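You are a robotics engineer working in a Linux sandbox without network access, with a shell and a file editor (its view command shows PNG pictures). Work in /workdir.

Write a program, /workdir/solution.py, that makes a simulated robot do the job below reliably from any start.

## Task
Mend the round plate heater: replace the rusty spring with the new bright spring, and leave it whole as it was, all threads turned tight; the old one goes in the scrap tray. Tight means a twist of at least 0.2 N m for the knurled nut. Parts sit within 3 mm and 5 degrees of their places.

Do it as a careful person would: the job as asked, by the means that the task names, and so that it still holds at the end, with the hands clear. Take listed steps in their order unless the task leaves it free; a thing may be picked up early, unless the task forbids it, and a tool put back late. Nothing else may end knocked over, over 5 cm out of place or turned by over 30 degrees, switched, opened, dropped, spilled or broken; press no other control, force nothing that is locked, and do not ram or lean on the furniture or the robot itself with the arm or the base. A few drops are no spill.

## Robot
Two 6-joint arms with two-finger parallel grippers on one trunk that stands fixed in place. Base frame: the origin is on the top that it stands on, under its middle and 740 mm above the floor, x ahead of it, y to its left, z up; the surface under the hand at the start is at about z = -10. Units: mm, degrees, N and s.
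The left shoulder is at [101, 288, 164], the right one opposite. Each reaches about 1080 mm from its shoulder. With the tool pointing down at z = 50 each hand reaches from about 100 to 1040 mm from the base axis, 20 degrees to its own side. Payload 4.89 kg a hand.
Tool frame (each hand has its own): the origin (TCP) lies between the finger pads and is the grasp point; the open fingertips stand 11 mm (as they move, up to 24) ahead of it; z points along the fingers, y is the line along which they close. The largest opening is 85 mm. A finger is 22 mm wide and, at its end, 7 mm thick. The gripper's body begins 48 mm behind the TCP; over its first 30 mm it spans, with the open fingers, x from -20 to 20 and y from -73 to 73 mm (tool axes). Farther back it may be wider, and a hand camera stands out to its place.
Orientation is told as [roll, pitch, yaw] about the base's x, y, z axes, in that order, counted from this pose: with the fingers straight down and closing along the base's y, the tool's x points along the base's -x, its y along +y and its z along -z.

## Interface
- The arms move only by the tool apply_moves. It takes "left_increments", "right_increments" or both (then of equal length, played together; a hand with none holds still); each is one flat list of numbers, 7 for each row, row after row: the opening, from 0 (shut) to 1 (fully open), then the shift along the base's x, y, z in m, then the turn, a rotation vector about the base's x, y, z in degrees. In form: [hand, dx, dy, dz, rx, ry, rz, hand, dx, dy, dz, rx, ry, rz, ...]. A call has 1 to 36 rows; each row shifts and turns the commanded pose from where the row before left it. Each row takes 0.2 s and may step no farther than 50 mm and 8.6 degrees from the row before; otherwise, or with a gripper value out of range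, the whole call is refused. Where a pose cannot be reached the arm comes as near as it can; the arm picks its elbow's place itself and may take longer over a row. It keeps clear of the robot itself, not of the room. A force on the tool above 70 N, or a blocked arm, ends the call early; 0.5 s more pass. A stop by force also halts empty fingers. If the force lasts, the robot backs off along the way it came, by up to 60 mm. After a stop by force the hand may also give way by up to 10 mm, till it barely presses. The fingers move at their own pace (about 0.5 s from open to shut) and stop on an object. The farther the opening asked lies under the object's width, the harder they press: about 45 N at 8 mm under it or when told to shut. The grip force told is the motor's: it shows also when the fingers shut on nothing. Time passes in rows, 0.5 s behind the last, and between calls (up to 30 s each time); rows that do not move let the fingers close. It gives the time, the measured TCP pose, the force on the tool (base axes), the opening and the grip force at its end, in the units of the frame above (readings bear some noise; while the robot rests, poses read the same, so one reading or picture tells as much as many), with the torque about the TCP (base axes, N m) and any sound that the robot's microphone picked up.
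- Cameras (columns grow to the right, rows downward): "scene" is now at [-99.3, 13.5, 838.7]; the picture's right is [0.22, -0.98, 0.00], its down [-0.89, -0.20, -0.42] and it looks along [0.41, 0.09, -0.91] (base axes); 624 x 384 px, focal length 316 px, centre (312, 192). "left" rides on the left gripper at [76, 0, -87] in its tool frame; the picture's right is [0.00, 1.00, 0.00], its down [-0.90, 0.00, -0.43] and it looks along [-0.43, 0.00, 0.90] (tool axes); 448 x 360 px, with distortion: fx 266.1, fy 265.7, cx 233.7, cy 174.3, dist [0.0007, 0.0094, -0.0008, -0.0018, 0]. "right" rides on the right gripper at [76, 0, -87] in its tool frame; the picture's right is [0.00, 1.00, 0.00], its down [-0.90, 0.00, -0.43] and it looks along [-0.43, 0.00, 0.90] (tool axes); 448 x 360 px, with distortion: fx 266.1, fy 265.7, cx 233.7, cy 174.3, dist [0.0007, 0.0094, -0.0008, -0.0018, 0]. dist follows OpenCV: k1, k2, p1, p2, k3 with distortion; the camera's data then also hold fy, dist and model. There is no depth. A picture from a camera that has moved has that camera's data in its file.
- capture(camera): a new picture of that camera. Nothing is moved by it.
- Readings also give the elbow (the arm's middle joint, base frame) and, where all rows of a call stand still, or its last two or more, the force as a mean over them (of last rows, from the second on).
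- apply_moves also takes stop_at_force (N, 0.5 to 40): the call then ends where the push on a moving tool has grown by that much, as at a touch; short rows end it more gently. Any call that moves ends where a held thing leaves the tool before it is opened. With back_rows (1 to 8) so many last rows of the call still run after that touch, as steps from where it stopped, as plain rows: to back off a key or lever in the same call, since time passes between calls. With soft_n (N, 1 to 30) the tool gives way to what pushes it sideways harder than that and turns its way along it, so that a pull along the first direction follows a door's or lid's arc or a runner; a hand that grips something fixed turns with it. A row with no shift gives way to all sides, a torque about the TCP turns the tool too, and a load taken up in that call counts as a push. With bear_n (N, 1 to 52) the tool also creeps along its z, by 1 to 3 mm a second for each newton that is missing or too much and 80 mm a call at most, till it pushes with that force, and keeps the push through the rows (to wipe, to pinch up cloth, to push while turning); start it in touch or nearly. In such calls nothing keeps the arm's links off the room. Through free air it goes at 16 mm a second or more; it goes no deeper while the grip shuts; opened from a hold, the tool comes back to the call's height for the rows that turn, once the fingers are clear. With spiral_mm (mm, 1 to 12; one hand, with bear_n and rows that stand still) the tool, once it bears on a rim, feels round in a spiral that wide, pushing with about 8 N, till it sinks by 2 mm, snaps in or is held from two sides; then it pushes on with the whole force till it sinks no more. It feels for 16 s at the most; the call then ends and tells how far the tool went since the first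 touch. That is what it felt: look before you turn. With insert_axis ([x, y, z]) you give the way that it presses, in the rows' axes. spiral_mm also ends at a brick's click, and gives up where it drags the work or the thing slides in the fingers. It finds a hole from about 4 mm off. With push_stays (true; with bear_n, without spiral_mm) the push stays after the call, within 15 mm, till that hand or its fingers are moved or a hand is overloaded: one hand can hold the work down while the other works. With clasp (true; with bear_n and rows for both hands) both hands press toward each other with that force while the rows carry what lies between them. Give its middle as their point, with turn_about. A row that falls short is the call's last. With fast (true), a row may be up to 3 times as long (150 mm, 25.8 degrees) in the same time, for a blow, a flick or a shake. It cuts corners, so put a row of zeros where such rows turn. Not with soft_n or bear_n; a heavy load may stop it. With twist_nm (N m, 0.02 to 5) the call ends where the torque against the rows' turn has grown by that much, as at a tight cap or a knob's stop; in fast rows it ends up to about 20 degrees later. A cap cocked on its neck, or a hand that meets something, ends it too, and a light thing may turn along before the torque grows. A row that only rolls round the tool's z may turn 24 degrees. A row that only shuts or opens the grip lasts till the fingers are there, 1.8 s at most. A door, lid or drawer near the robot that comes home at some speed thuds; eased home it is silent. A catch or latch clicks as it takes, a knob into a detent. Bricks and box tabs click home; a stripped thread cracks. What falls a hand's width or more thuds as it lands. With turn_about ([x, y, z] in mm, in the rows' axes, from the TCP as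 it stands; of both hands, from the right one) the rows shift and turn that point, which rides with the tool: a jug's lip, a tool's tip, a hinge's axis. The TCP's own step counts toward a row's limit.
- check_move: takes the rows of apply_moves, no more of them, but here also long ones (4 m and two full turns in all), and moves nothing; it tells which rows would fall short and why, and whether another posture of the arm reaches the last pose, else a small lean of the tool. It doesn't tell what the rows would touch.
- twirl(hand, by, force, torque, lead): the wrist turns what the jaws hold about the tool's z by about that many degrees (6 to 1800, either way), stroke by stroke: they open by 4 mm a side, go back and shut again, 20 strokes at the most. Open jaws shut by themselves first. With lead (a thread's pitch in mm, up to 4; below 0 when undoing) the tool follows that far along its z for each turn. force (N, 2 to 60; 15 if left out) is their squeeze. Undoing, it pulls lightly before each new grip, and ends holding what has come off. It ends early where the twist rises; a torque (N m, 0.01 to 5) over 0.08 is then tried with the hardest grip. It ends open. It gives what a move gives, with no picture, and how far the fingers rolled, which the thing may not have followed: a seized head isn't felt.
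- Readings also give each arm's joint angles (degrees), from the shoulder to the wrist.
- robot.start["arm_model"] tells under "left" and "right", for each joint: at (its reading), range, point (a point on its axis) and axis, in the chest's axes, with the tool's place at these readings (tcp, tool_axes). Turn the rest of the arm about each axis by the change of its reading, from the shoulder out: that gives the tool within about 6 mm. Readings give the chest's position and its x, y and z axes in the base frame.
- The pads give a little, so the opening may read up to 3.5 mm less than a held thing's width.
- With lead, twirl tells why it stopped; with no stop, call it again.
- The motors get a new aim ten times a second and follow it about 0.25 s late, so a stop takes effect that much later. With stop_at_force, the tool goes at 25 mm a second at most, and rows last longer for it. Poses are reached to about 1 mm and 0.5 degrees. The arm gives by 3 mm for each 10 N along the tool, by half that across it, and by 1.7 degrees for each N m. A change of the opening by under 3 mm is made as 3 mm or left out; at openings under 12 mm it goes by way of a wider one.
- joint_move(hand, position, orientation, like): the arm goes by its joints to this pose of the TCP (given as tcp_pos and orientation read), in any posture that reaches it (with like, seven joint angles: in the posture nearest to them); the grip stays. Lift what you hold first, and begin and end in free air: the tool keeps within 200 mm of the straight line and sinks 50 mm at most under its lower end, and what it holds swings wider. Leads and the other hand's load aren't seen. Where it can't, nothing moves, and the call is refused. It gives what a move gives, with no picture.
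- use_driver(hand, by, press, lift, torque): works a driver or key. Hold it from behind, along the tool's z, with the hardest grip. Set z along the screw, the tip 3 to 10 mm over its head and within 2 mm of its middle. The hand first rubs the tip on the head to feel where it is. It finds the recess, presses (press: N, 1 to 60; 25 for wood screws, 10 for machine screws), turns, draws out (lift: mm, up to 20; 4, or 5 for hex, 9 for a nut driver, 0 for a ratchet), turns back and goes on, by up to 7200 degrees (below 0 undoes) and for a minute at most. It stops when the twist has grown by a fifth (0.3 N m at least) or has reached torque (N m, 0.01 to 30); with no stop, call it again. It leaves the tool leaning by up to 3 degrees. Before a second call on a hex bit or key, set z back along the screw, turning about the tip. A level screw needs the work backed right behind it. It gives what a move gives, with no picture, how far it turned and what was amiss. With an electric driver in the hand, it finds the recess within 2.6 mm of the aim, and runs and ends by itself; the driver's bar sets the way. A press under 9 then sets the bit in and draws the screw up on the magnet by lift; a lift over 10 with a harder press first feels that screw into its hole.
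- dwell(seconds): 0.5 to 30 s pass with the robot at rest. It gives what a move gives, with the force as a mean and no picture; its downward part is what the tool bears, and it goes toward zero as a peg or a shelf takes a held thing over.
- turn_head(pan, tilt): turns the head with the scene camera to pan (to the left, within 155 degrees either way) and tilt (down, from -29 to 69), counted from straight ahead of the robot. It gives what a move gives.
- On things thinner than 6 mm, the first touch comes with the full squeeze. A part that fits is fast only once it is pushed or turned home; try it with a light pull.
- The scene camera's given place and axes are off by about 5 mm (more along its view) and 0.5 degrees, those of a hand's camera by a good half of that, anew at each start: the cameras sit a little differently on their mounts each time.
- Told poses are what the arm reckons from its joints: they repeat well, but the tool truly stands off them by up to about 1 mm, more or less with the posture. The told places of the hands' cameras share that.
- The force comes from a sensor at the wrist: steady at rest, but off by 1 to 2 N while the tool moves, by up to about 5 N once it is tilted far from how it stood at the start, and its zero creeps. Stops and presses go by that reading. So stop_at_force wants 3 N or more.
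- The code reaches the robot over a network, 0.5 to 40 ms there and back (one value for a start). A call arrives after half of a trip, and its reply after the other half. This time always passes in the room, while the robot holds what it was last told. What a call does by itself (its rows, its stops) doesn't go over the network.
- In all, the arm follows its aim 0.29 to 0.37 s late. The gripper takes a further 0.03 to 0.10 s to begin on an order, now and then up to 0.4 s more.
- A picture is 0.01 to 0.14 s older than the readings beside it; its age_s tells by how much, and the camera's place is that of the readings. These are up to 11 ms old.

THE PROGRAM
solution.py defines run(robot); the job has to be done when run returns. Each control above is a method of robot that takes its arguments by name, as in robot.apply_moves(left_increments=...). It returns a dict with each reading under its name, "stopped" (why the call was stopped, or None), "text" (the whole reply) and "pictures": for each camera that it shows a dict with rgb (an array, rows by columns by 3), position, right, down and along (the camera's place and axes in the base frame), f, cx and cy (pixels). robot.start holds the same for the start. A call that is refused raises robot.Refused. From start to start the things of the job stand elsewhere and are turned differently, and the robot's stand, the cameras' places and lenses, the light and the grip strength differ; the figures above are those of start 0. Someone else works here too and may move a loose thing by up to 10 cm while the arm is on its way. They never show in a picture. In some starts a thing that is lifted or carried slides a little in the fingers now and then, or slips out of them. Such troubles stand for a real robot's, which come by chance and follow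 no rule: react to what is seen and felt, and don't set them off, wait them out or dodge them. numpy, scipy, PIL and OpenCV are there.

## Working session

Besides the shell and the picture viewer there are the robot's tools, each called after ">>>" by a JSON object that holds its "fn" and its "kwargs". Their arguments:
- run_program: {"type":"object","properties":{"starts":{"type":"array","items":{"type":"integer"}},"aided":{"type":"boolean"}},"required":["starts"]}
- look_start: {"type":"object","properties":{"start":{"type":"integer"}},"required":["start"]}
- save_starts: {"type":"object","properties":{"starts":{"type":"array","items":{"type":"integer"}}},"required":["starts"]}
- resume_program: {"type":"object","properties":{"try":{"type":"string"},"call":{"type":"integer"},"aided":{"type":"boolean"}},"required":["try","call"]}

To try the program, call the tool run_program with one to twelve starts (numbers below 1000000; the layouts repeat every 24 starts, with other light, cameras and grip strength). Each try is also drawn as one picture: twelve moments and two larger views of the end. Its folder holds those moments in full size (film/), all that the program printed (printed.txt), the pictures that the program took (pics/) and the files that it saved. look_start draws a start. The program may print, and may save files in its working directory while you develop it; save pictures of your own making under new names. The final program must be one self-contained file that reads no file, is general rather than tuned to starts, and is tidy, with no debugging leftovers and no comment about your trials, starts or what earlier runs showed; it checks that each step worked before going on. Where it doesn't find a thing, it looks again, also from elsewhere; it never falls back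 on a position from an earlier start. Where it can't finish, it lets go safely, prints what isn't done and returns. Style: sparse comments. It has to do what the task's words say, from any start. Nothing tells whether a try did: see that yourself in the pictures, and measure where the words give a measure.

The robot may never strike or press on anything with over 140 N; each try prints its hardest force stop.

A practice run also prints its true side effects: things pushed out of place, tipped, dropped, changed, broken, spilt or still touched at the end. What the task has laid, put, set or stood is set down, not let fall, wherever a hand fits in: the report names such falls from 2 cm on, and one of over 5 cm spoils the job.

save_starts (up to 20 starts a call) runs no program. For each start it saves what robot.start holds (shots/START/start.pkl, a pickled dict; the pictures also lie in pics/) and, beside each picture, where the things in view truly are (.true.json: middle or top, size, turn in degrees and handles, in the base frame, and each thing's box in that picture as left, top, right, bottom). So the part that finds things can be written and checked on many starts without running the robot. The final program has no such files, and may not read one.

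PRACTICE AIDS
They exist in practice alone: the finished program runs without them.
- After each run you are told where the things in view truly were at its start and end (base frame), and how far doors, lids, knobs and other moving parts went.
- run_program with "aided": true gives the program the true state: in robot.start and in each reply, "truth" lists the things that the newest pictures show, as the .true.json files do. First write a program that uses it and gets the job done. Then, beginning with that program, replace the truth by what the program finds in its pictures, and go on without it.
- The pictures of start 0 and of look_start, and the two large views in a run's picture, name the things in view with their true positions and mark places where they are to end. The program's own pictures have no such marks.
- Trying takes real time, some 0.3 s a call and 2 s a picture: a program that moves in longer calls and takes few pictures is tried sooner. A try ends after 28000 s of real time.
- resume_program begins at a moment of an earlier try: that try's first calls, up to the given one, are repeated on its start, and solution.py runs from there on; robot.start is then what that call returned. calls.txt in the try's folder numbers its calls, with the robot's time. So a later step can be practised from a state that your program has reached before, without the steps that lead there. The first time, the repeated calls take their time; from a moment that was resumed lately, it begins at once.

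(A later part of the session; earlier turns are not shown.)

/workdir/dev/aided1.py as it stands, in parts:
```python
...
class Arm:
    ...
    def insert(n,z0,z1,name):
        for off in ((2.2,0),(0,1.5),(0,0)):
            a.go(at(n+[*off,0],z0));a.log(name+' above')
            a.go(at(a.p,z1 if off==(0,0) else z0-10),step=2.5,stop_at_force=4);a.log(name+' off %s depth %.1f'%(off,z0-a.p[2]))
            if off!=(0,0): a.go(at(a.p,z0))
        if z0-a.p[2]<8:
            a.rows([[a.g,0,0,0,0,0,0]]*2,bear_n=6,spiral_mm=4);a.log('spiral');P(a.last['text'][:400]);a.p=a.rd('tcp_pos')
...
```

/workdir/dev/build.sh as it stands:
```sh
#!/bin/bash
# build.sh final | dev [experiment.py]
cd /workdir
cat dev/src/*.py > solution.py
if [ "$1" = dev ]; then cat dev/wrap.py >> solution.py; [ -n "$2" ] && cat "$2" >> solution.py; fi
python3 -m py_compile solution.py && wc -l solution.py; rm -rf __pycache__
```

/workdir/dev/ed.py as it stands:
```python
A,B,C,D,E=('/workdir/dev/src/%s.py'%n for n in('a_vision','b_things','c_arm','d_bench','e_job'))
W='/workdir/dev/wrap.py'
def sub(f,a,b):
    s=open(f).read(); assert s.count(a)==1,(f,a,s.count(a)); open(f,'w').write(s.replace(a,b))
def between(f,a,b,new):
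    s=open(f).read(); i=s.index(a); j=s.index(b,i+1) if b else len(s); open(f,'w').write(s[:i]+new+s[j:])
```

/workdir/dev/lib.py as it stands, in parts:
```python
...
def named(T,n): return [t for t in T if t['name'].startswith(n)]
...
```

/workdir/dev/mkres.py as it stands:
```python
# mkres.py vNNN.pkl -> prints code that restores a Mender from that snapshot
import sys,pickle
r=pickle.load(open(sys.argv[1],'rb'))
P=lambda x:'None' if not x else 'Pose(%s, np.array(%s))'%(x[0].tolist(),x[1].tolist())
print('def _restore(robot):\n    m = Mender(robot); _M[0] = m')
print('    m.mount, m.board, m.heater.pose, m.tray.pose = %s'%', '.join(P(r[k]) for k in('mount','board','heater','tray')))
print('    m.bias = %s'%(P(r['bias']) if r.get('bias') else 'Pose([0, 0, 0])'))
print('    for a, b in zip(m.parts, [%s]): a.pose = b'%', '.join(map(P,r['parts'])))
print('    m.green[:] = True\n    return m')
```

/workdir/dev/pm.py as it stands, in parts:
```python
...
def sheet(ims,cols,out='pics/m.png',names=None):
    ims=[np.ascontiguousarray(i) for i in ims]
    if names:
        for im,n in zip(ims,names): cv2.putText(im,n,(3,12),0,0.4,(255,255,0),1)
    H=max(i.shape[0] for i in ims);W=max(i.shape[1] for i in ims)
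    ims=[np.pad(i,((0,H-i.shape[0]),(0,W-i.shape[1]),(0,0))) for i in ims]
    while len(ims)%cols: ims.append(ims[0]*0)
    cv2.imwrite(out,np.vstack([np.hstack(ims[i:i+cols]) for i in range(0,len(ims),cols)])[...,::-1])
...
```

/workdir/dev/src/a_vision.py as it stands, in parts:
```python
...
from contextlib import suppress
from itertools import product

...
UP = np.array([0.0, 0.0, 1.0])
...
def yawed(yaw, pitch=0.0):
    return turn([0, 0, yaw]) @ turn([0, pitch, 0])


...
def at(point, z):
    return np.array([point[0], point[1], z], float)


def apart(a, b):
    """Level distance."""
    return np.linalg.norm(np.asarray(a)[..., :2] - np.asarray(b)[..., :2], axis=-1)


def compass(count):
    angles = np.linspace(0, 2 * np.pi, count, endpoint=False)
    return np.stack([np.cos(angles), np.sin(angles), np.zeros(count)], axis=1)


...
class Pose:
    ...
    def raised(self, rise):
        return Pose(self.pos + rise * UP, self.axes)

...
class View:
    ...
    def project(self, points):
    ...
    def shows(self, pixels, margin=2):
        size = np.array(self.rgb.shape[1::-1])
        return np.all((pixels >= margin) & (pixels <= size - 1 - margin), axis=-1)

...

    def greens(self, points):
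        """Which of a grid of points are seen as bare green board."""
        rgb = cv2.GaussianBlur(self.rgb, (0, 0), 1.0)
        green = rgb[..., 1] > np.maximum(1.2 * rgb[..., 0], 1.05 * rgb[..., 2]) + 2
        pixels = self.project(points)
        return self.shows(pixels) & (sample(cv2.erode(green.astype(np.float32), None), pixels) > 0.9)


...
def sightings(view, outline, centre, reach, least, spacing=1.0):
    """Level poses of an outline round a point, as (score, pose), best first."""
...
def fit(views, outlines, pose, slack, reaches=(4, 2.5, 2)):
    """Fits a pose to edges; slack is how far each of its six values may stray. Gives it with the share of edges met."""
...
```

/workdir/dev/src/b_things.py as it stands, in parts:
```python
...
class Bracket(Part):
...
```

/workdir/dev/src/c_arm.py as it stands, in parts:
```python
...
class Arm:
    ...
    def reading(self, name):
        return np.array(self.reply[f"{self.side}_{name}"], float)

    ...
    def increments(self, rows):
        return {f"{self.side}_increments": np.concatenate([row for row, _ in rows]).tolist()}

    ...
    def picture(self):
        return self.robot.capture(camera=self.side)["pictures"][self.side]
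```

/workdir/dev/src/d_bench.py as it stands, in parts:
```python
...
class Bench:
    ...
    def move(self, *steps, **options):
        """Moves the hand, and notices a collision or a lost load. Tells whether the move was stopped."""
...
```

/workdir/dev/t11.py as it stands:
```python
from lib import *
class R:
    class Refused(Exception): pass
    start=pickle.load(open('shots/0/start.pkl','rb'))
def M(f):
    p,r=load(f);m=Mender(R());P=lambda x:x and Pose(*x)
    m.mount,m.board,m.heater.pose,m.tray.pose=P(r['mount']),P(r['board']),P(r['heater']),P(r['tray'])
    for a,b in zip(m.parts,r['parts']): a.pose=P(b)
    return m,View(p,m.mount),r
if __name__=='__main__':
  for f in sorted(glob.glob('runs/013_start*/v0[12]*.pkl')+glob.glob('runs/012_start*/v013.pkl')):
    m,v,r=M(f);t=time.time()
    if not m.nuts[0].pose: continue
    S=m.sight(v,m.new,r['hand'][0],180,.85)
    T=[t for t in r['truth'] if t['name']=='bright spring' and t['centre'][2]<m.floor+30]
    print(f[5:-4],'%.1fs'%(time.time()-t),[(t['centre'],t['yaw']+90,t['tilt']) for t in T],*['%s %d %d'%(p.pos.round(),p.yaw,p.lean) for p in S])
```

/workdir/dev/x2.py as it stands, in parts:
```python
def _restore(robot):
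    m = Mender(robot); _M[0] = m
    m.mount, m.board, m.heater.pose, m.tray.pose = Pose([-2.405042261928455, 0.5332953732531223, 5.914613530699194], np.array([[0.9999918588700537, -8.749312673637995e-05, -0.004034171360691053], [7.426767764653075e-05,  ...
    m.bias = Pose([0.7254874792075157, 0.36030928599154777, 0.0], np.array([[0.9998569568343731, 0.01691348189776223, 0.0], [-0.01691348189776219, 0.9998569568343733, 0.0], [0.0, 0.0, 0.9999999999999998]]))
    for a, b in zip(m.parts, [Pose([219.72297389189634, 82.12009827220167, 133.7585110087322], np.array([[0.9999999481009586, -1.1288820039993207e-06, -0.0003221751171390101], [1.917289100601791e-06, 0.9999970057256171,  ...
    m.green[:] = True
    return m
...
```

```bash
cd /workdir && python3 dev/mkres.py runs/026_start3002/v017.pkl > dev/x2.py && cat >> dev/x2.py <<'E'
def _experiment(robot):
    m = _restore(robot); a = m.arm
    pos = a.aim.pos; y0 = a.aim.yaw
    a.move(16)
    held = a.aim
    print('pull', a.move(held.raised(2.5), pace=1, stop_at_force=5), a.reading('wrist_force')); a.move(held)
    for k in range(1, 15):
        a.move(Pose(pos, yawed(y0 + 23.5 * k)))
        a.picture()
        T = _TRUTH[0]
        n = min((t for t in T if t['name'].startswith('knur')), key=lambda t: apart(t['centre'], pos))
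        h = [t for t in T if t['name'].startswith('round')]
        print(k, a.reading('wrist_force'), '%.2f' % a.reading('ft_torque')[2], a.width, n['centre'], n['yaw'], n['tilt'], h and (h[0]['centre'][:2], h[0]['yaw']))
E
dev/build.sh dev dev/x2.py
```

```text
1134 solution.py
```

>>> {"fn": "resume_program", "kwargs": {"try": "026_start3002", "call": 116, "aided": true}}

```text
start 3002: the program ran to its end; ended at 246 s after 31 calls; force stops 0; side effects: heater nut1 is still touched; picture: runs/027_start3002/film.png
truly, at the start (base frame, mm): round plate heater middle [387.0, 28.0, 44.0], turned -137.0 degrees; bright spring middle [166.0, 36.0, 11.0], turned -133.0 degrees; bright spring middle [435.0, 43.0, 48.0], turned -137.0 degrees; spring bracket middle [375.0, 41.0, 83.0], turned -137.0 degrees; knurled nut middle [348.0, 69.0, 78.0], turned -137.0 degrees; knurled nut middle [369.0, -19.0, 78.0], turned -137.0 degrees; knurled nut middle [435.0, 43.0, 78.0], turned -137.0 degrees; scrap tray top [249.0, -149.0, 8.0], turned -30.0 degrees; leaflet middle [602.0, -155.0, 128.0], turned -104.0 degrees; green project board middle [337.0, -29.0, 7.0], turned -104.0 degrees; scrap tray middle [249.0, -149.0, 17.0], turned -30.0 degrees
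truly, at the end (base frame, mm): round plate heater middle [387.0, 28.0, 44.0], turned -137.0 degrees; bright spring middle [166.0, 36.0, 11.0], turned -133.0 degrees; bright spring middle [369.0, -18.0, 48.0], turned -137.0 degrees; bright spring middle [435.0, 44.0, 48.0], turned -137.0 degrees; spring bracket middle [375.0, 41.0, 83.0], turned -137.0 degrees; knurled nut middle [355.0, 154.0, 12.0], turned 58.0 degrees; knurled nut middle [369.0, -18.0, 84.0], turned 19.0 degrees; knurled nut middle [435.0, 44.0, 78.0], turned -137.0 degrees; rusty spring middle [348.0, 69.0, 48.0], turned -137.0 degrees; scrap tray top [249.0, -149.0, 8.0], turned -30.0 degrees; green project board middle [337.0, -29.0, 7.0], turned -104.0 degrees; scrap tray middle [249.0, -149.0, 17.0], turned -30.0 degrees; leaflet middle [602.0, -155.0, 128.0], turned -104.0 degrees
pull stopped in row 3 (left hand): the force on the tool changed by as much as was asked; the commanded pose now lies on the row's line, as far along as the tool got [0.3 0.2 0. ]
1 [0.6 0.4 0.5] 0.01 25.1 [369.0, -18.0, 84.0] 74.0 0 ([387.0, 28.0], -137.0)
2 [ 0.7  0.9 -0.2] 0.00 25.1 [369.0, -19.0, 84.0] 97.0 0 ([387.0, 28.0], -137.0)
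3 [ 1.   0.5 -0.3] 0.00 25.1 [369.0, -19.0, 84.0] 121.0 0 ([387.0, 28.0], -137.0)
4 [0.3 0.9 0.3] 0.02 25.1 [369.0, -19.0, 84.0] 144.0 0 ([387.0, 28.0], -137.0)
5 [ 0.5  0.3 -0.4] 0.01 25.1 [369.0, -19.0, 84.0] 168.0 0 ([387.0, 28.0], -137.0)
6 [0.8 0.6 0.5] 0.02 25.1 [369.0, -18.0, 84.0] -169.0 0 ([387.0, 28.0], -137.0)
7 [ 0.3  0.6 -0.1] 0.01 25.1 [369.0, -18.0, 84.0] -145.0 0 ([387.0, 28.0], -137.0)
8 [1.1 0.4 0. ] 0.01 25.1 [369.0, -18.0, 84.0] -122.0 0 ([387.0, 28.0], -137.0)
9 [0.3 0.7 0.5] 0.00 25.1 [369.0, -18.0, 84.0] -98.0 0 ([387.0, 28.0], -137.0)
10 [1.1 0.3 0. ] 0.01 25.1 [369.0, -18.0, 84.0] -75.0 0 ([387.0, 28.0], -137.0)
11 [0.7 0.8 0.1] 0.00 25.1 [369.0, -18.0, 84.0] -51.0 0 ([387.0, 28.0], -137.0)
12 [0.5 0.2 0.3] -0.01 25.1 [369.0, -18.0, 84.0] -28.0 0 ([387.0, 28.0], -137.0)
13 [0.6 0.1 0.1] 0.00 25.1 [369.0, -18.0, 84.0] -5.0 0 ([387.0, 28.0], -137.0)
14 [ 0.1  0.3 -0.2] 0.01 25.1 [369.0, -18.0, 84.0] 19.0 0 ([387.0, 28.0], -137.0)
real 57 s, 31 calls, 14 pictures, 0 refusals
```

```bash
cd /workdir && python3 dev/mkres.py runs/026_start3002/v017.pkl > dev/x2.py && cat >> dev/x2.py <<'E'
def _experiment(robot):
    m = _restore(robot); a = m.arm
    pos = np.array([368.6, -18.6, 96.5]); a.aim = Pose(pos, yawed(152.5))
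    def tell(k):
        a.picture()
        T = _TRUTH[0]
        n = min((t for t in T if t['name'].startswith('knur')), key=lambda t: apart(t['centre'], pos))
        h = [t for t in T if t['name'].startswith('round')]
        print(k, a.reading('wrist_force'), '%.2f' % a.reading('ft_torque')[2], a.width, n['centre'], n['yaw'], n['tilt'], h and (h[0]['centre'], h[0]['yaw'], h[0]['tilt']), a.reply.get('sound'))
    rows = list(a.rows([16, Pose(at(pos, 97.4), yawed(126.5))]))
    for i, j in ((0, 10), (10, 11), (11, 12), (12, 13)):
        a.reply = robot.apply_moves(**a.increments(rows[i:j])); tell(j)
    print(a.reply['text'][-300:])
E
dev/build.sh dev dev/x2.py
```

```text
1134 solution.py
```

>>> {"fn": "resume_program", "kwargs": {"try": "026_start3002", "call": 116, "aided": true}}

```text
start 3002: the program ran to its end; ended at 236 s after 8 calls; force stops 0; side effects: heater nut1 is still touched; picture: runs/028_start3002/film.png
truly, at the start (base frame, mm): round plate heater middle [387.0, 28.0, 44.0], turned -137.0 degrees; bright spring middle [166.0, 36.0, 11.0], turned -133.0 degrees; bright spring middle [435.0, 43.0, 48.0], turned -137.0 degrees; spring bracket middle [375.0, 41.0, 83.0], turned -137.0 degrees; knurled nut middle [348.0, 69.0, 78.0], turned -137.0 degrees; knurled nut middle [369.0, -19.0, 78.0], turned -137.0 degrees; knurled nut middle [435.0, 43.0, 78.0], turned -137.0 degrees; scrap tray top [249.0, -149.0, 8.0], turned -30.0 degrees; leaflet middle [602.0, -155.0, 128.0], turned -104.0 degrees; green project board middle [337.0, -29.0, 7.0], turned -104.0 degrees; scrap tray middle [249.0, -149.0, 17.0], turned -30.0 degrees
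truly, at the end (base frame, mm): round plate heater middle [316.0, -1.0, 44.0], turned -70.0 degrees; bright spring middle [166.0, 36.0, 11.0], turned -133.0 degrees; bright spring middle [351.0, -36.0, 48.0], turned -70.0 degrees; bright spring middle [320.0, 49.0, 48.0], turned -70.0 degrees; spring bracket middle [299.0, -7.0, 83.0], turned -70.0 degrees; knurled nut middle [355.0, 154.0, 12.0], turned 58.0 degrees; knurled nut middle [351.0, -36.0, 84.0], turned 104.0 degrees; knurled nut middle [320.0, 49.0, 78.0], turned -70.0 degrees; rusty spring middle [262.0, -20.0, 48.0], turned -70.0 degrees; scrap tray top [249.0, -149.0, 8.0], turned -30.0 degrees; green project board middle [337.0, -29.0, 7.0], turned -104.0 degrees; scrap tray middle [249.0, -149.0, 17.0], turned -30.0 degrees; leaflet middle [602.0, -155.0, 128.0], turned -104.0 degrees
10 [ 5.3  3.9 -0.2] -0.16 24.3 [358.0, -19.0, 84.0] 127.0 0 ([318.0, 11.0, 44.0], -62.0, 0) None
11 [2.8 1.  0.7] -0.01 16.0 [351.0, -29.0, 84.0] 115.0 0 ([314.0, 4.0, 44.0], -66.0, 0) None
12 [3.2 5.2 0.6] -0.06 16.3 [351.0, -32.0, 84.0] 114.0 0 ([314.0, 2.0, 44.0], -68.0, 0) None
13 [1.7 6.1 0.6] -0.07 16.3 [351.0, -36.0, 84.0] 104.0 0 ([316.0, -1.0, 44.0], -70.0, 0) None
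rce: 0.0
right_joint angles: [-83.6, -21.8, 0.0, 101.0, 79.2, 90.0, -83.6]
right_elbow: [49.1, -262.1, 558.9]
left joints allow a turn about the tool's z of: [290.0, -50.0]
chest position: [-0.0, -0.0, 164.2]
chest axes: [[1.0, 0.0, 0.0], [0.0, 1.0, 0.0], [0.0, 0.0, 1.0]]
head pan, tilt: [8.7, 61.8]
real 21 s, 8 calls, 4 pictures, 0 refusals
```

```bash
cd /workdir && python3 dev/mkres.py runs/026_start3002/v017.pkl > dev/x2.py && cat >> dev/x2.py <<'E'
def _experiment(robot):
    m = _restore(robot); a = m.arm
    pos = np.array([368.6, -18.6, 96.5]); home = a.aim = Pose(pos, yawed(152.5))
    def tell():
        a.picture()
        T = _TRUTH[0]
        n = min((t for t in T if t['name'].startswith('knur')), key=lambda t: apart(t['centre'], pos))
        h = [t for t in T if t['name'].startswith('round')]
        print('|', n['centre'], n['yaw'], n['tilt'], h and h[0]['yaw'], end=' | '); return n
    for height in (10, 30, 40, 20, 35, 0, 45, 25, 15, 40):
        a.move(16)
        for k in range(14):
            held = a.aim
            if not a.move(held.raised(4), pace=1, stop_at_force=5): break
            a.move(held); s = a.move(Pose(pos, yawed(held.yaw + 20)))
            print('%.2f' % a.reading('ft_torque')[2], end=' ')
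        print('free after', k, end=' ')
        if a.move(a.aim.raised(height), pace=5, stop_at_force=8): print('STUCK')
        tell(); a.move(34); a.move(Pose(a.aim.pos, home.axes)); n = tell(); print()
        if apart(n['centre'], pos) > 3: break
        a.move(home, pace=5, stop_at_force=5)
E
dev/build.sh dev dev/x2.py
```

```text
1142 solution.py
```

>>> {"fn": "resume_program", "kwargs": {"try": "026_start3002", "call": 116, "aided": true}}

```text
start 3002: the program ran to its end; ended at 342 s after 107 calls; force stops 0; side effects: none; picture: runs/029_start3002/film.png
truly, at the start (base frame, mm): round plate heater middle [387.0, 28.0, 44.0], turned -137.0 degrees; bright spring middle [166.0, 36.0, 11.0], turned -133.0 degrees; bright spring middle [435.0, 43.0, 48.0], turned -137.0 degrees; spring bracket middle [375.0, 41.0, 83.0], turned -137.0 degrees; knurled nut middle [348.0, 69.0, 78.0], turned -137.0 degrees; knurled nut middle [369.0, -19.0, 78.0], turned -137.0 degrees; knurled nut middle [435.0, 43.0, 78.0], turned -137.0 degrees; scrap tray top [249.0, -149.0, 8.0], turned -30.0 degrees; leaflet middle [602.0, -155.0, 128.0], turned -104.0 degrees; green project board middle [337.0, -29.0, 7.0], turned -104.0 degrees; scrap tray middle [249.0, -149.0, 17.0], turned -30.0 degrees
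truly, at the end (base frame, mm): round plate heater middle [387.0, 28.0, 44.0], turned -137.0 degrees; bright spring middle [166.0, 36.0, 11.0], turned -133.0 degrees; bright spring middle [369.0, -18.0, 48.0], turned -137.0 degrees; bright spring middle [434.0, 43.0, 48.0], turned -137.0 degrees; spring bracket middle [375.0, 41.0, 83.0], turned -137.0 degrees; knurled nut middle [355.0, 154.0, 12.0], turned 58.0 degrees; knurled nut middle [369.0, -18.0, 84.0], turned -133.0 degrees; knurled nut middle [434.0, 43.0, 78.0], turned -137.0 degrees; scrap tray top [249.0, -149.0, 8.0], turned -30.0 degrees; green project board middle [337.0, -29.0, 7.0], turned -104.0 degrees; scrap tray middle [249.0, -149.0, 17.0], turned -30.0 degrees; leaflet middle [602.0, -155.0, 128.0], turned -104.0 degrees
0.00 free after 1 | [369.0, -18.0, 98.0] 70.0 0 -137.0 | | [369.0, -18.0, 84.0] 62.0 0 -137.0 | 
-0.02 free after 1 | [369.0, -18.0, 117.0] 82.0 0 -137.0 | | [369.0, -18.0, 84.0] 81.0 0 -137.0 | 
0.00 free after 1 | [369.0, -18.0, 126.0] 105.0 0 -137.0 | | [369.0, -18.0, 84.0] 105.0 0 -137.0 | 
0.01 free after 1 | [369.0, -18.0, 108.0] 125.0 0 -137.0 | | [369.0, -18.0, 84.0] 123.0 0 -137.0 | 
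0.01 free after 1 | [369.0, -18.0, 123.0] 153.0 0 -137.0 | | [369.0, -18.0, 84.0] 140.0 0 -137.0 | 
0.01 free after 1 | [369.0, -18.0, 87.0] 160.0 0 -137.0 | | [369.0, -18.0, 84.0] 156.0 0 -137.0 | 
free after 0 | [369.0, -18.0, 133.0] 156.0 0 -137.0 | | [369.0, -18.0, 84.0] 161.0 0 -137.0 | 
0.01 free after 1 | [369.0, -18.0, 113.0] -179.0 0 -137.0 | | [369.0, -18.0, 84.0] -171.0 0 -137.0 | 
0.01 free after 1 | [368.0, -18.0, 103.0] -152.0 0 -137.0 | | [369.0, -18.0, 84.0] -158.0 0 -137.0 | 
0.00 free after 1 | [368.0, -18.0, 128.0] -138.0 0 -137.0 | | [369.0, -18.0, 84.0] -133.0 0 -137.0 | 
real 233 s, 107 calls, 20 pictures, 0 refusals
```

```bash
cd /workdir && python3 - <<'E'
import sys; sys.path.insert(0,'dev')
from t11 import *
ims=[];names=[]
for s in (3001,3003,3007,3013):
    fs=sorted(glob.glob(f'runs/026_start{s}/v*.pkl'));got=[];seen=set()
    for f in fs:
        m,v,r=M(f);t=named(r['truth'],'spring b')
        if not t or t[0]['tilt']<4 or r['load'] is not None: continue
        t=t[0];c=np.array(t['centre']);d=apart(c,v.camera.pos)
        k=(t['tilt'],round(d/40))
        if d<110 and k not in seen and sum(x[0]==k[0] for x in seen)<2:
            seen.add(k);print(f,t['centre'],t['yaw'],t['tilt'],round(d),m.floor)
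            im=cv2.getRectSubPix(np.ascontiguousarray(v.rgb.astype(np.uint8)),(300,300),tuple(map(float,v.project(c))));ims.append(im);names.append(f[14:-4]+' t%s'%t['tilt'])
sheet(ims,5,names=names)
E
sed -n 360,380p runs/026_start3013/log.txt | cut -c1-170;  sed -n 362,390p runs/026_start3007/log.txt | cut -c1-170
```

```text
runs/026_start3001/v024.pkl [294.0, 80.0, 71.0] -83.0 58 77 5.900000000000006
runs/026_start3001/v025.pkl [294.0, 80.0, 71.0] -83.0 58 51 5.900000000000006
runs/026_start3003/v034.pkl [374.0, 76.0, 88.0] -95.0 15 62 2.600000000000051
runs/026_start3003/v036.pkl [374.0, 76.0, 88.0] -95.0 15 54 2.600000000000051
runs/026_start3003/v037.pkl [374.0, 69.0, 64.0] -87.0 35 65 2.600000000000051
runs/026_start3003/v059.pkl [374.0, 69.0, 64.0] -86.0 35 36 2.600000000000051
runs/026_start3007/v034.pkl [357.0, 227.0, 40.0] 150.0 129 35 9.099999999999994
runs/026_start3007/v036.pkl [357.0, 227.0, 40.0] 150.0 129 63 9.099999999999994
runs/026_start3013/v033.pkl [296.0, 141.0, 32.0] -132.0 33 56 -1.2999999999999972
runs/026_start3013/v035.pkl [295.0, 141.0, 32.0] -132.0 33 71 -1.2999999999999972
runs/026_start3013/v037.pkl [286.0, 148.0, 30.0] -94.0 26 95 -1.2999999999999972
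runs/026_start3013/v039.pkl [286.0, 149.0, 29.0] -94.0 25 94 -1.2999999999999972
! put_on Trouble('the bracket is not in the fingers')
m#239 t434 (313.0 126.4 148.7|-16.1) pace=25 -> (313.1 125.9 148.5|-15.8) F [0.1 0.1 0.3] T-0.02,0.03,-0.01 w0.0 
> put_on bracket
 > sits bracket
 < sits False (313.3 125.8 125.4|163.9) true [302.0, 217.0, 18.0] -106.0/0
 > take bracket
  > find bracket
   m#241 t436 (313.3 125.8 148.7|-66.0) 85 -> (313.1 125.8 148.3|-65.6) F [0.3 0.2 0.3] T-0.03,0.06,-0.01 w85.3 
   m#244 t438 (310.4 103.1 148.7|-66.0) 85 -> (310.5 103.1 148.5|-65.6) F [0.3 0.1 -0.1] T-0.01,0.06,-0.01 w85.3 
   . sightings v34  [[0.45,(306.3 121.4 14.7|21.0)]]
   . fit [v33,v34]  [(308.0 127.2 36.4|142.3 L12.4),0.46]
  < find  (308.0 127.2 36.4|142.3 L12.4) true [296.0, 141.0, 32.0] -132.0/33
  > lift bracket
   m#247 t441 (308.0 127.2 148.7|-37.7) 40 -> (307.5 126.9 148.2|-37.3) F [0.3 -0.6 0.1] T0.09,0.05,-0.02 w40.0 
   > lower (308.0 127.2 59.4|-37.7)
    m#248 t445 (308.0 127.2 67.4|-37.7) pace=5 stop=4 -> (308.1 127.1 72.1|-37.3) F [0.5 0.2 0.7] T0.03,0.04,-0.01 w40.0 row 17 TOUCH
    m#249 t446 (308.0 127.2 67.4|-37.7) pace=5 stop=4 -> (308.6 127.4 71.4|-37.3) F [0.7 0.1 0.6] T0.02,0.02,-0.01 w40.0 row 1 TOUCH
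   < lower 12.01 
  ! lift Trouble('the fingers cannot get round the bracket')
 ! take Trouble('the fingers cannot get round the bracket')
! put_on Trouble('the fingers cannot get round the bracket')
m#242 t446 (379.8 150.4 159.1|2.2) pace=25 -> (379.6 149.9 158.4|2.5) F [-0.1 0.1 0.4] T-0.02,0.01,-0.02 w0.0 
> put_on bracket
 > sits bracket
 < sits False (379.9 149.9 135.1|-177.8) true [354.0, 261.0, 28.0] -88.0/0
 > take bracket
  > find bracket
   m#244 t448 (379.9 149.9 159.1|-47.7) 85 -> (379.5 149.8 159.0|-47.4) F [-0.2 0.2 0.1] T-0.03,0.00,-0.03 w85.2 
   m#247 t450 (437.8 212.7 229.1|-47.7) 85 -> (437.3 213.2 228.9|-47.4) F [-0.3 -0.7 0.1] T0.10,-0.04,-0.02 w85.2 
   m#250 t453 (377.5 226.2 159.1|-47.7) 85 -> (377.0 226.5 159.3|-47.4) F [0.3 -0.2 0.5] T0.05,0.04,-0.01 w85.2 
   . sightings v36  [[0.37,(376.1 233.0 25.1|9.0)]]
   . fit [v35,v36]  [(376.2 234.4 26.7|129.3 L6.4),0.25]
   m#253 t455 (430.6 52.9 229.1|-47.7) 85 -> (430.0 52.4 229.1|-47.4) F [-0.1 0.0 0.1] T0.00,0.01,-0.03 w85.2 
   m#256 t458 (278.0 220.0 229.1|-47.7) 85 -> (277.8 219.7 228.2|-47.4) F [-0.2 -0.4 0.4] T0.07,-0.01,-0.02 w85.2 
   m#259 t461 (376.1 223.5 159.1|-47.7) 85 -> (375.7 223.4 158.7|-47.5 L0.4) F [0.0 -0.3 0.5] T0.02,0.02,-0.02 w85.2 
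   . sightings v39  [[0.37,(378.7 232.3 25.1|9.0)]]
   . fit [v38,v39]  [(375.4 234.8 28.9|128.4 L5.7),0.24]
   m#262 t463 (270.8 60.1 229.1|-47.7) 85 -> (269.9 60.2 228.7|-47.4) F [0.3 -0.4 0.1] T0.07,0.08,-0.02 w85.2 
   m#265 t467 (445.1 372.6 229.1|-47.7) 85 -> (444.7 372.8 228.9|-47.4) F [-0.1 -0.6 -0.1] T0.08,0.00,-0.01 w85.2 
   m#268 t469 (376.9 219.7 159.1|-47.7) 85 -> (376.8 219.8 159.1|-47.4) F [0.1 0.2 0.4] T-0.02,0.03,-0.01 w85.2 
   . sightings v42  [[0.36,(363.4 238.5 25.1|0.0)]]
   . fit [v41,v42]  [(361.0 236.5 33.2|-118.2 L6.4),0.33]
  < find  (361.0 236.5 33.2|-118.2 L6.4) true [357.0, 227.0, 40.0] 150.0/129
  > lift bracket
   m#271 t475 (361.0 236.5 159.1|61.8) 40 -> (361.0 236.3 159.0|62.2 L0.5) F [0.2 -0.1 0.2] T0.02,0.05,-0.02 w40.0 
   > lower (361.0 236.5 56.2|61.8)
    m#272 t479 (361.0 236.5 64.2|61.8) pace=5 stop=4 -> (361.0 236.1 72.7|62.2 L0.5) F [1.1 -1.0 1.0] T0.07,-0.02,-0.01 w40.4 row 19 TOUCH
    m#273 t480 (361.0 236.5 64.2|61.8) pace=5 stop=4 -> (361.1 236.2 72.5|62.2 L0.4) F [0.3 -0.8 0.5] T0.10,-0.02,-0.01 w40.4 row 2 TOUCH
   < lower 16.30 
  ! lift Trouble('the fingers cannot get round the bracket')
```

View /workdir/pics/m.png

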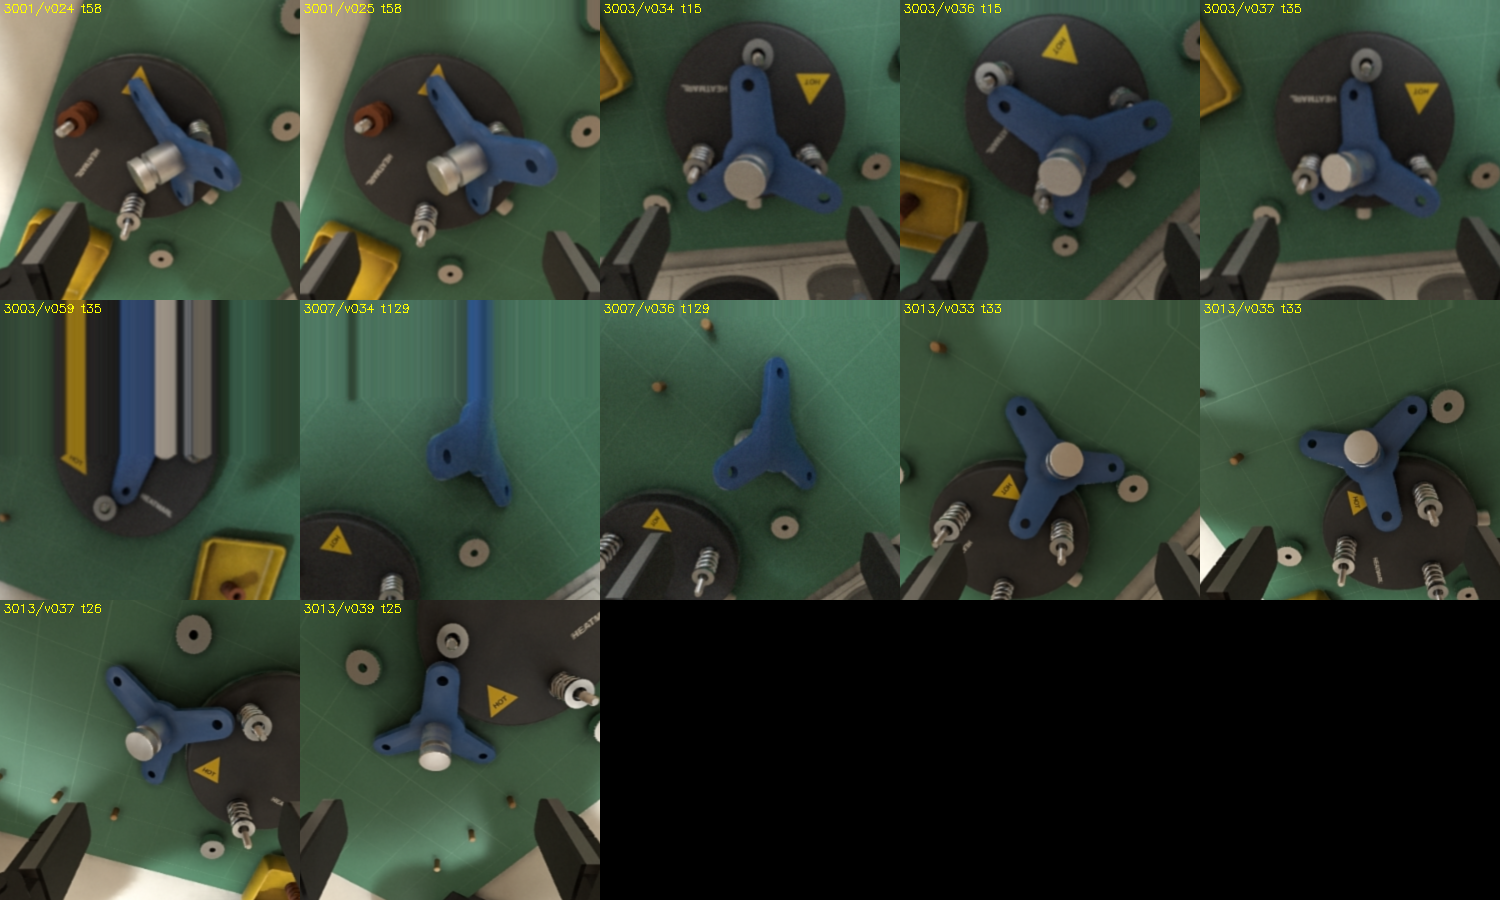

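```bash
cd /workdir/dev && python3 - <<'E'
from ed import *
sub(A,"from itertools import product","from itertools import combinations, product")
sub(A,"""    def greens(self, points):""","""    def blue_triangles(self, corners):
        \"\"\"Yields the poses that put three corners on those of a blue patch.\"\"\"
        blue = np.uint8(self.layers["blue"] > 0.07 * self.rgb.sum(axis=2) + 3)
        lens = np.vstack([np.c_[np.diag(self.focal), self.centre], UP])
        for patch in cv2.findContours(blue, cv2.RETR_EXTERNAL, cv2.CHAIN_APPROX_SIMPLE)[0]:
            if cv2.contourArea(patch) > 1000:
                tips = max(map(np.float32, combinations(cv2.convexHull(patch, clockwise=True), 3)), key=cv2.contourArea)
                for spin, shift in zip(*cv2.solveP3P(corners, tips, lens, self.dist, cv2.SOLVEPNP_AP3P)[1:]):
                    yield self.camera * Pose(shift.ravel(), cv2.Rodrigues(spin)[0])

    def greens(self, points):""")
E
cat > t16.py <<'E'
from t11 import *
def cands(v):
    out=[]
    for pose in v.blue_triangles(63*compass(3)-16*UP):
        p,s=fit([v],Bracket.outlines[:1],pose,(8,8,15,15,15,8),(12,6,3,2))
        out.append((s,p,pose))
    return sorted(out,key=lambda x:-x[0])
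if __name__=='__main__':
  for s in (3001,3003,3007,3013):
    fs=sorted(glob.glob(f'runs/026_start{s}/v*.pkl'));seen=set()
    for f in fs:
        m,v,r=M(f);t=named(r['truth'],'spring b')
        if not t or t[0]['tilt']<4 or r['load'] is not None: continue
        t=t[0];c=np.array(t['centre']);d=apart(c,v.camera.pos)
        k=(t['tilt'],round(d/25),round(v.camera.pos[2]/40))
        if k in seen or not v.shows(v.project(c),50): continue
        seen.add(k);t0=time.time();C=cands(v)
        print(f[14:-4],'t%d d%d %.1fs'%(t['tilt'],d,time.time()-t0),*['%.2f L%d(%d) e%d|'%(s,p.lean,q.lean,np.linalg.norm(p.pos-c)) for s,p,q in C[:4]])
E
cd .. && python3 dev/t16.py
```

```text
3001/v024 t58 d77 0.0s 0.28 L63(61) e29| 0.22 L85(87) e45|
3001/v025 t58 d51 0.0s 0.77 L58(58) e12| 0.22 L71(71) e40|
3001/v026 t58 d79 0.0s 0.74 L57(55) e12| 0.28 L69(67) e36|
3001/v031 t58 d227 0.0s
3001/v039 t58 d304 0.0s
3001/v047 t58 d92 0.0s 0.58 L58(56) e12| 0.31 L85(85) e67|
3001/v051 t58 d186 0.0s
3001/v057 t58 d284 0.0s
3001/v070 t58 d60 0.0s 0.74 L58(57) e13| 0.33 L60(59) e53|
3001/v098 t58 d203 0.0s
3001/v100 t58 d21 0.1s 0.61 L59(36) e14| 0.26 L13(35) e36| 0.26 L13(13) e36| 0.23 L5(23) e40|
3003/v034 t15 d62 0.1s 0.87 L13(31) e13| 0.87 L13(27) e13| 0.86 L12(8) e13| 0.51 L24(64) e13|
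3003/v035 t15 d72 0.0s 0.79 L14(6) e12| 0.20 L80(82) e39|
3003/v037 t35 d64 0.0s 0.78 L36(35) e13| 0.31 L69(69) e40|
3003/v038 t35 d89 0.0s 0.73 L35(35) e14| 0.26 L53(57) e39|
3003/v041 t35 d82 0.1s 0.81 L35(36) e15| 0.42 L44(52) e33| 0.38 L68(78) e267| 0.37 L55(39) e341|
3003/v045 t35 d211 0.0s
3003/v048 t35 d96 0.0s 0.56 L34(54) e13| 0.23 L68(71) e34|
3003/v054 t35 d124 0.0s 0.76 L35(39) e16| 0.29 L75(76) e51|
3003/v063 t35 d356 0.0s
3003/v075 t35 d55 0.0s 0.77 L36(28) e14| 0.22 L48(60) e41|
3003/v077 t35 d143 0.0s 0.84 L36(37) e14| 0.37 L67(61) e57|
3007/v034 t129 d35 0.0s 0.55 L51(35) e35| 0.18 L67(50) e13|
3007/v035 t129 d51 0.0s 0.68 L51(27) e36| 0.37 L20(34) e12|
3007/v036 t129 d63 0.0s 0.85 L51(51) e36| 0.26 L54(56) e23|
3007/v038 t129 d138 0.0s 0.74 L51(48) e35| 0.35 L85(82) e20|
3007/v039 t129 d60 0.0s 0.82 L51(50) e35| 0.28 L50(60) e23|
3007/v041 t129 d204 0.0s 1.00 L52(55) e38| 0.61 L38(37) e46|
3007/v058 t129 d250 0.0s
3013/v033 t33 d56 0.0s 0.90 L36(23) e12| 0.73 L33(42) e13|
3013/v034 t33 d35 0.0s 0.88 L35(21) e13| 0.75 L35(45) e13|
3013/v035 t33 d71 0.0s 0.92 L36(23) e14| 0.63 L24(40) e20|
3013/v037 t26 d95 0.0s 0.82 L25(28) e13| 0.35 L57(66) e41|
3013/v038 t26 d72 0.0s 0.85 L25(30) e14| 0.39 L43(60) e37|
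3013/v039 t25 d94 0.0s 0.81 L25(27) e14| 0.38 L37(48) e33|
3013/v040 t25 d67 0.0s 0.79 L25(27) e14| 0.41 L20(42) e24|
```

```bash
cd /workdir && sed -n 447,490p runs/026_start3006/log.txt | grep -v '> lower' | cut -c1-170 | head -36; echo; sed -n 328,392p runs/026_start3021/log.txt | grep -E 'find|set_down|lower|fit|sight|!' | cut -c1-170; python3 - <<'E'
import sys,re; sys.path.insert(0,'dev')
from t11 import *
out=[]
for f in sorted(glob.glob('runs/02[036]_start*/log.txt')):
    L=open(f).read().split('\n')
    for i,l in enumerate(L):
        if '> sits bracket' in l:
            k=next(j for j in range(i,len(L)) if '< sits' in L[j] or '! sits' in L[j])
            mm=re.search(r'sightings v(\d+)',L[k-1])
            if not mm: continue
            m,v,r=M(f[:-7]+'v%03d.pkl'%int(mm[1]));seat=m.heater.pose*m.bracket.seat
            S=sightings(v,Bracket.outlines[0],seat.pos+2*UP,5,.21,2)
            if not S: continue
            p,s=fit([v],Bracket.outlines,S[0][1],Bracket.slack,(8,3,2))
            t=named(r['truth'],'spring b')
            out.append((round(p.lean,1),round(float(p.pos[2]-seat.pos[2]),1),round(float(S[0][0]),2),round(float(s),2),t and t[0]['tilt'],L[k].split()[2]))
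print(len(out),sorted(out)[-14:],min(o[1] for o in out),sorted(o[1] for o in out)[-5:])
E
```

```text
 ! check_heater Trouble('the new spring is not in the fingers')
! put_on Trouble('the new spring is not in the fingers')
m#304 t587 (271.9 0.3 149.8|31.9) pace=25 -> (271.6 0.8 150.0|31.9) F [-2.0 0.6 0.3] T-0.08,-0.26,0.00 w0.0 
> put_on new spring
 > sits new spring
 < sits False (271.7 0.8 128.1|-0.1) true [343.0, 51.0, 44.0] -57.0/0
 > take new spring
  > find new spring
   m#306 t589 (271.7 0.8 149.8|-18.1) 85 -> (271.5 0.8 149.8|-18.2) F [-2.9 0.4 -0.3] T-0.07,-0.39,0.02 w85.1 
   m#309 t592 (294.5 -20.3 149.8|-18.1) 85 -> (294.0 -20.5 149.2|-18.2) F [-2.1 0.8 0.1] T-0.11,-0.26,0.03 w85.1 
   . sightings v43 coils [[0.54,(247.0 -2.8 6.1|6.0)]]
  < find  (246.6 -2.7 9.1|6.0 L90.0) true [246.0, -4.0, 9.0] -85.0/90
  > lift new spring
  ! lift Trouble('the fingers cannot get round the new spring')
 ! take Trouble('the fingers cannot get round the new spring')
! put_on Trouble('the fingers cannot get round the new spring')
m#311 t593 (294.5 -20.3 149.8|-18.1) pace=25 -> (293.9 -20.4 149.3|-18.2) F [-2.1 0.6 0.0] T-0.08,-0.27,0.03 w85.1 
> put_on new spring
 > sits new spring
 < sits False (246.6 -2.7 9.1|6.0 L90.0) true [246.0, -4.0, 9.0] -85.0/90
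 > take new spring
  > find new spring
   m#313 t595 (246.6 -2.7 149.8|-68.1) 85 -> (246.2 -2.9 149.8|-68.1) F [-0.9 0.5 -0.2] T-0.05,-0.10,0.04 w85.1 
   m#316 t598 (265.9 -51.0 149.8|-68.1) 85 -> (265.7 -51.4 150.0|-68.0) F [-2.3 0.8 0.9] T-0.11,-0.28,0.03 w85.1 
   . sightings v45 coils [[0.57,(246.2 -4.7 6.1|6.0)]]
  < find  (246.1 -4.3 9.1|6.0 L90.0) true [246.0, -4.0, 9.0] -85.0/90
  > lift new spring
   m#319 t603 (255.6 -3.3 149.8|-174.0 L25.0) 34.50 -> (255.8 -3.2 149.7|-174.1 L25.1) F [-2.4 0.3 1.0] T-0.03,-0.33,0.01 w34.0 
    m#320 t608 (255.6 -3.3 36.2|-174.0 L25.0) pace=5 stop=4 -> (255.4 -3.2 35.9|-174.1 L25.2) F [-2.1 0.6 1.6] T-0.06,-0.32,0.05 w34.0 
    m#321 t610 (255.6 -3.3 28.2|-174.0 L25.0) pace=2 stop=4 -> (255.5 -2.9 29.5|-174.1 L25.1) F [-2.3 0.8 1.4] T-0.08,-0.35,0.07 w34.0 row 4 TOUCH
   < lower 1.30 
   m#322 t611 0 -> (255.9 -2.8 30.2|-174.1 L25.1) F [-2.7 1.8 3.6] T-0.05,-0.45,0.08 w18.8 
   m#323 t613 (255.6 -3.3 66.5|-174.0 L25.0) pace=5 stop=10 -> (255.5 -2.9 66.5|-174.1 L25.1) F [-2.1 1.3 0.5] T-0.16,-0.27,0.06 w18.8 
   m#324 t614 (255.6 -3.3 149.8|-174.0 L25.0) pace=25 -> (255.3 -3.1 150.4|-174.1 L25.1) F [-2.7 1.3 0.3] T-0.17,-0.34,0.07 w18.8 
  < lift  (245.9 -4.1 129.9|6.0 L90.0) grip (-0.1 0.0 -22.5|-179.9 L64.9)
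  > park new spring

  . sightings v25  [[0.91,(328.2 206.3 46.9|0.0)]]
  > lower (328.2 206.3 66.9|-33.3)
  < lower -0.20 
 > find scrap tray
  . sightings v27  [[0.80,(136.2 116.4 -2.1|114.0)]]
  . fit [v26,v27]  [(136.2 117.5 -8.1|114.8),0.51]
  . fit [v27]  [(136.1 117.7 -8.1|114.9),0.50]
 < find  (136.1 117.7 -8.1|114.9) true [137.0, 118.0, 13.0] 115.0/7
 > set_down rusty spring [136.1 117.7 -4.1]
  > lower (136.1 117.7 33.7|-33.3 L0.4)
  < lower 9.30 
 < set_down  (136.8 117.5 21.2|146.7)
 > find rusty spring
  . sightings v29  [[0.90,(131.4 118.1 13.9|0.0)]]
  . fit [v28,v29]  [(130.1 118.4 22.2|0.0),0.92]
 < find  (130.1 118.4 22.2|0.0) true [132.0, 118.0, 19.0] -120.0/7
 > find scrap tray
  . sightings v31  [[0.82,(136.1 116.5 -2.1|114.0)]]
  . fit [v30,v31]  [(136.1 117.4 -8.1|114.9),0.50]
  . fit [v31]  [(136.0 117.5 -8.1|114.9),0.50]
 < find  (136.0 117.5 -8.1|114.9) true [137.0, 118.0, 13.0] 115.0/7
! scrap Trouble('the rusty spring is not in the scrap tray')
 > find rusty spring
  . sightings v33  [[0.87,(131.2 117.6 13.9|0.0)]]
  . fit [v32,v33]  [(130.5 118.4 20.5|0.0),0.96]
 < find  (130.5 118.4 20.5|0.0) true [132.0, 118.0, 19.0] -120.0/7
 > find scrap tray
  . sightings v35  [[0.95,(136.4 117.2 -2.1|114.0)]]
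  . fit [v34,v35]  [(137.1 118.0 -8.1|115.3),0.53]
  . fit [v35]  [(137.2 117.9 -8.1|115.4),0.52]
 < find  (137.2 117.9 -8.1|115.4) true [137.0, 118.0, 13.0] 115.0/7
66 [(1.6, 1.9, 0.73, 0.61, 0, 'True'), (1.6, 1.9, 0.73, 0.67, 0, 'True'), (1.6, 2.0, 0.79, 0.7, 0, 'True'), (1.6, 2.1, 0.69, 0.64, 0, 'True'), (1.6, 2.1, 0.77, 0.65, 0, 'True'), (1.6, 2.2, 0.71, 0.62, 0, 'True'), (1.7, 1.9, 0.72, 0.65, 0, 'True'), (1.7, 1.9, 0.75, 0.66, 0, 'True'), (1.7, 1.9, 0.76, 0.63, 0, 'True'), (1.7, 2.0, 0.75, 0.68, 0, 'True'), (1.7, 2.1, 0.77, 0.68, 0, 'True'), (1.7, 4.4, 0.72, 0.66, 3, 'True'), (1.8, 1.9, 0.79, 0.69, 0, 'True'), (1.8, 2.5, 0.75, 0.62, 0, 'True')] 1.7 [3.4, 3.4, 3.6, 3.8, 4.4]
```

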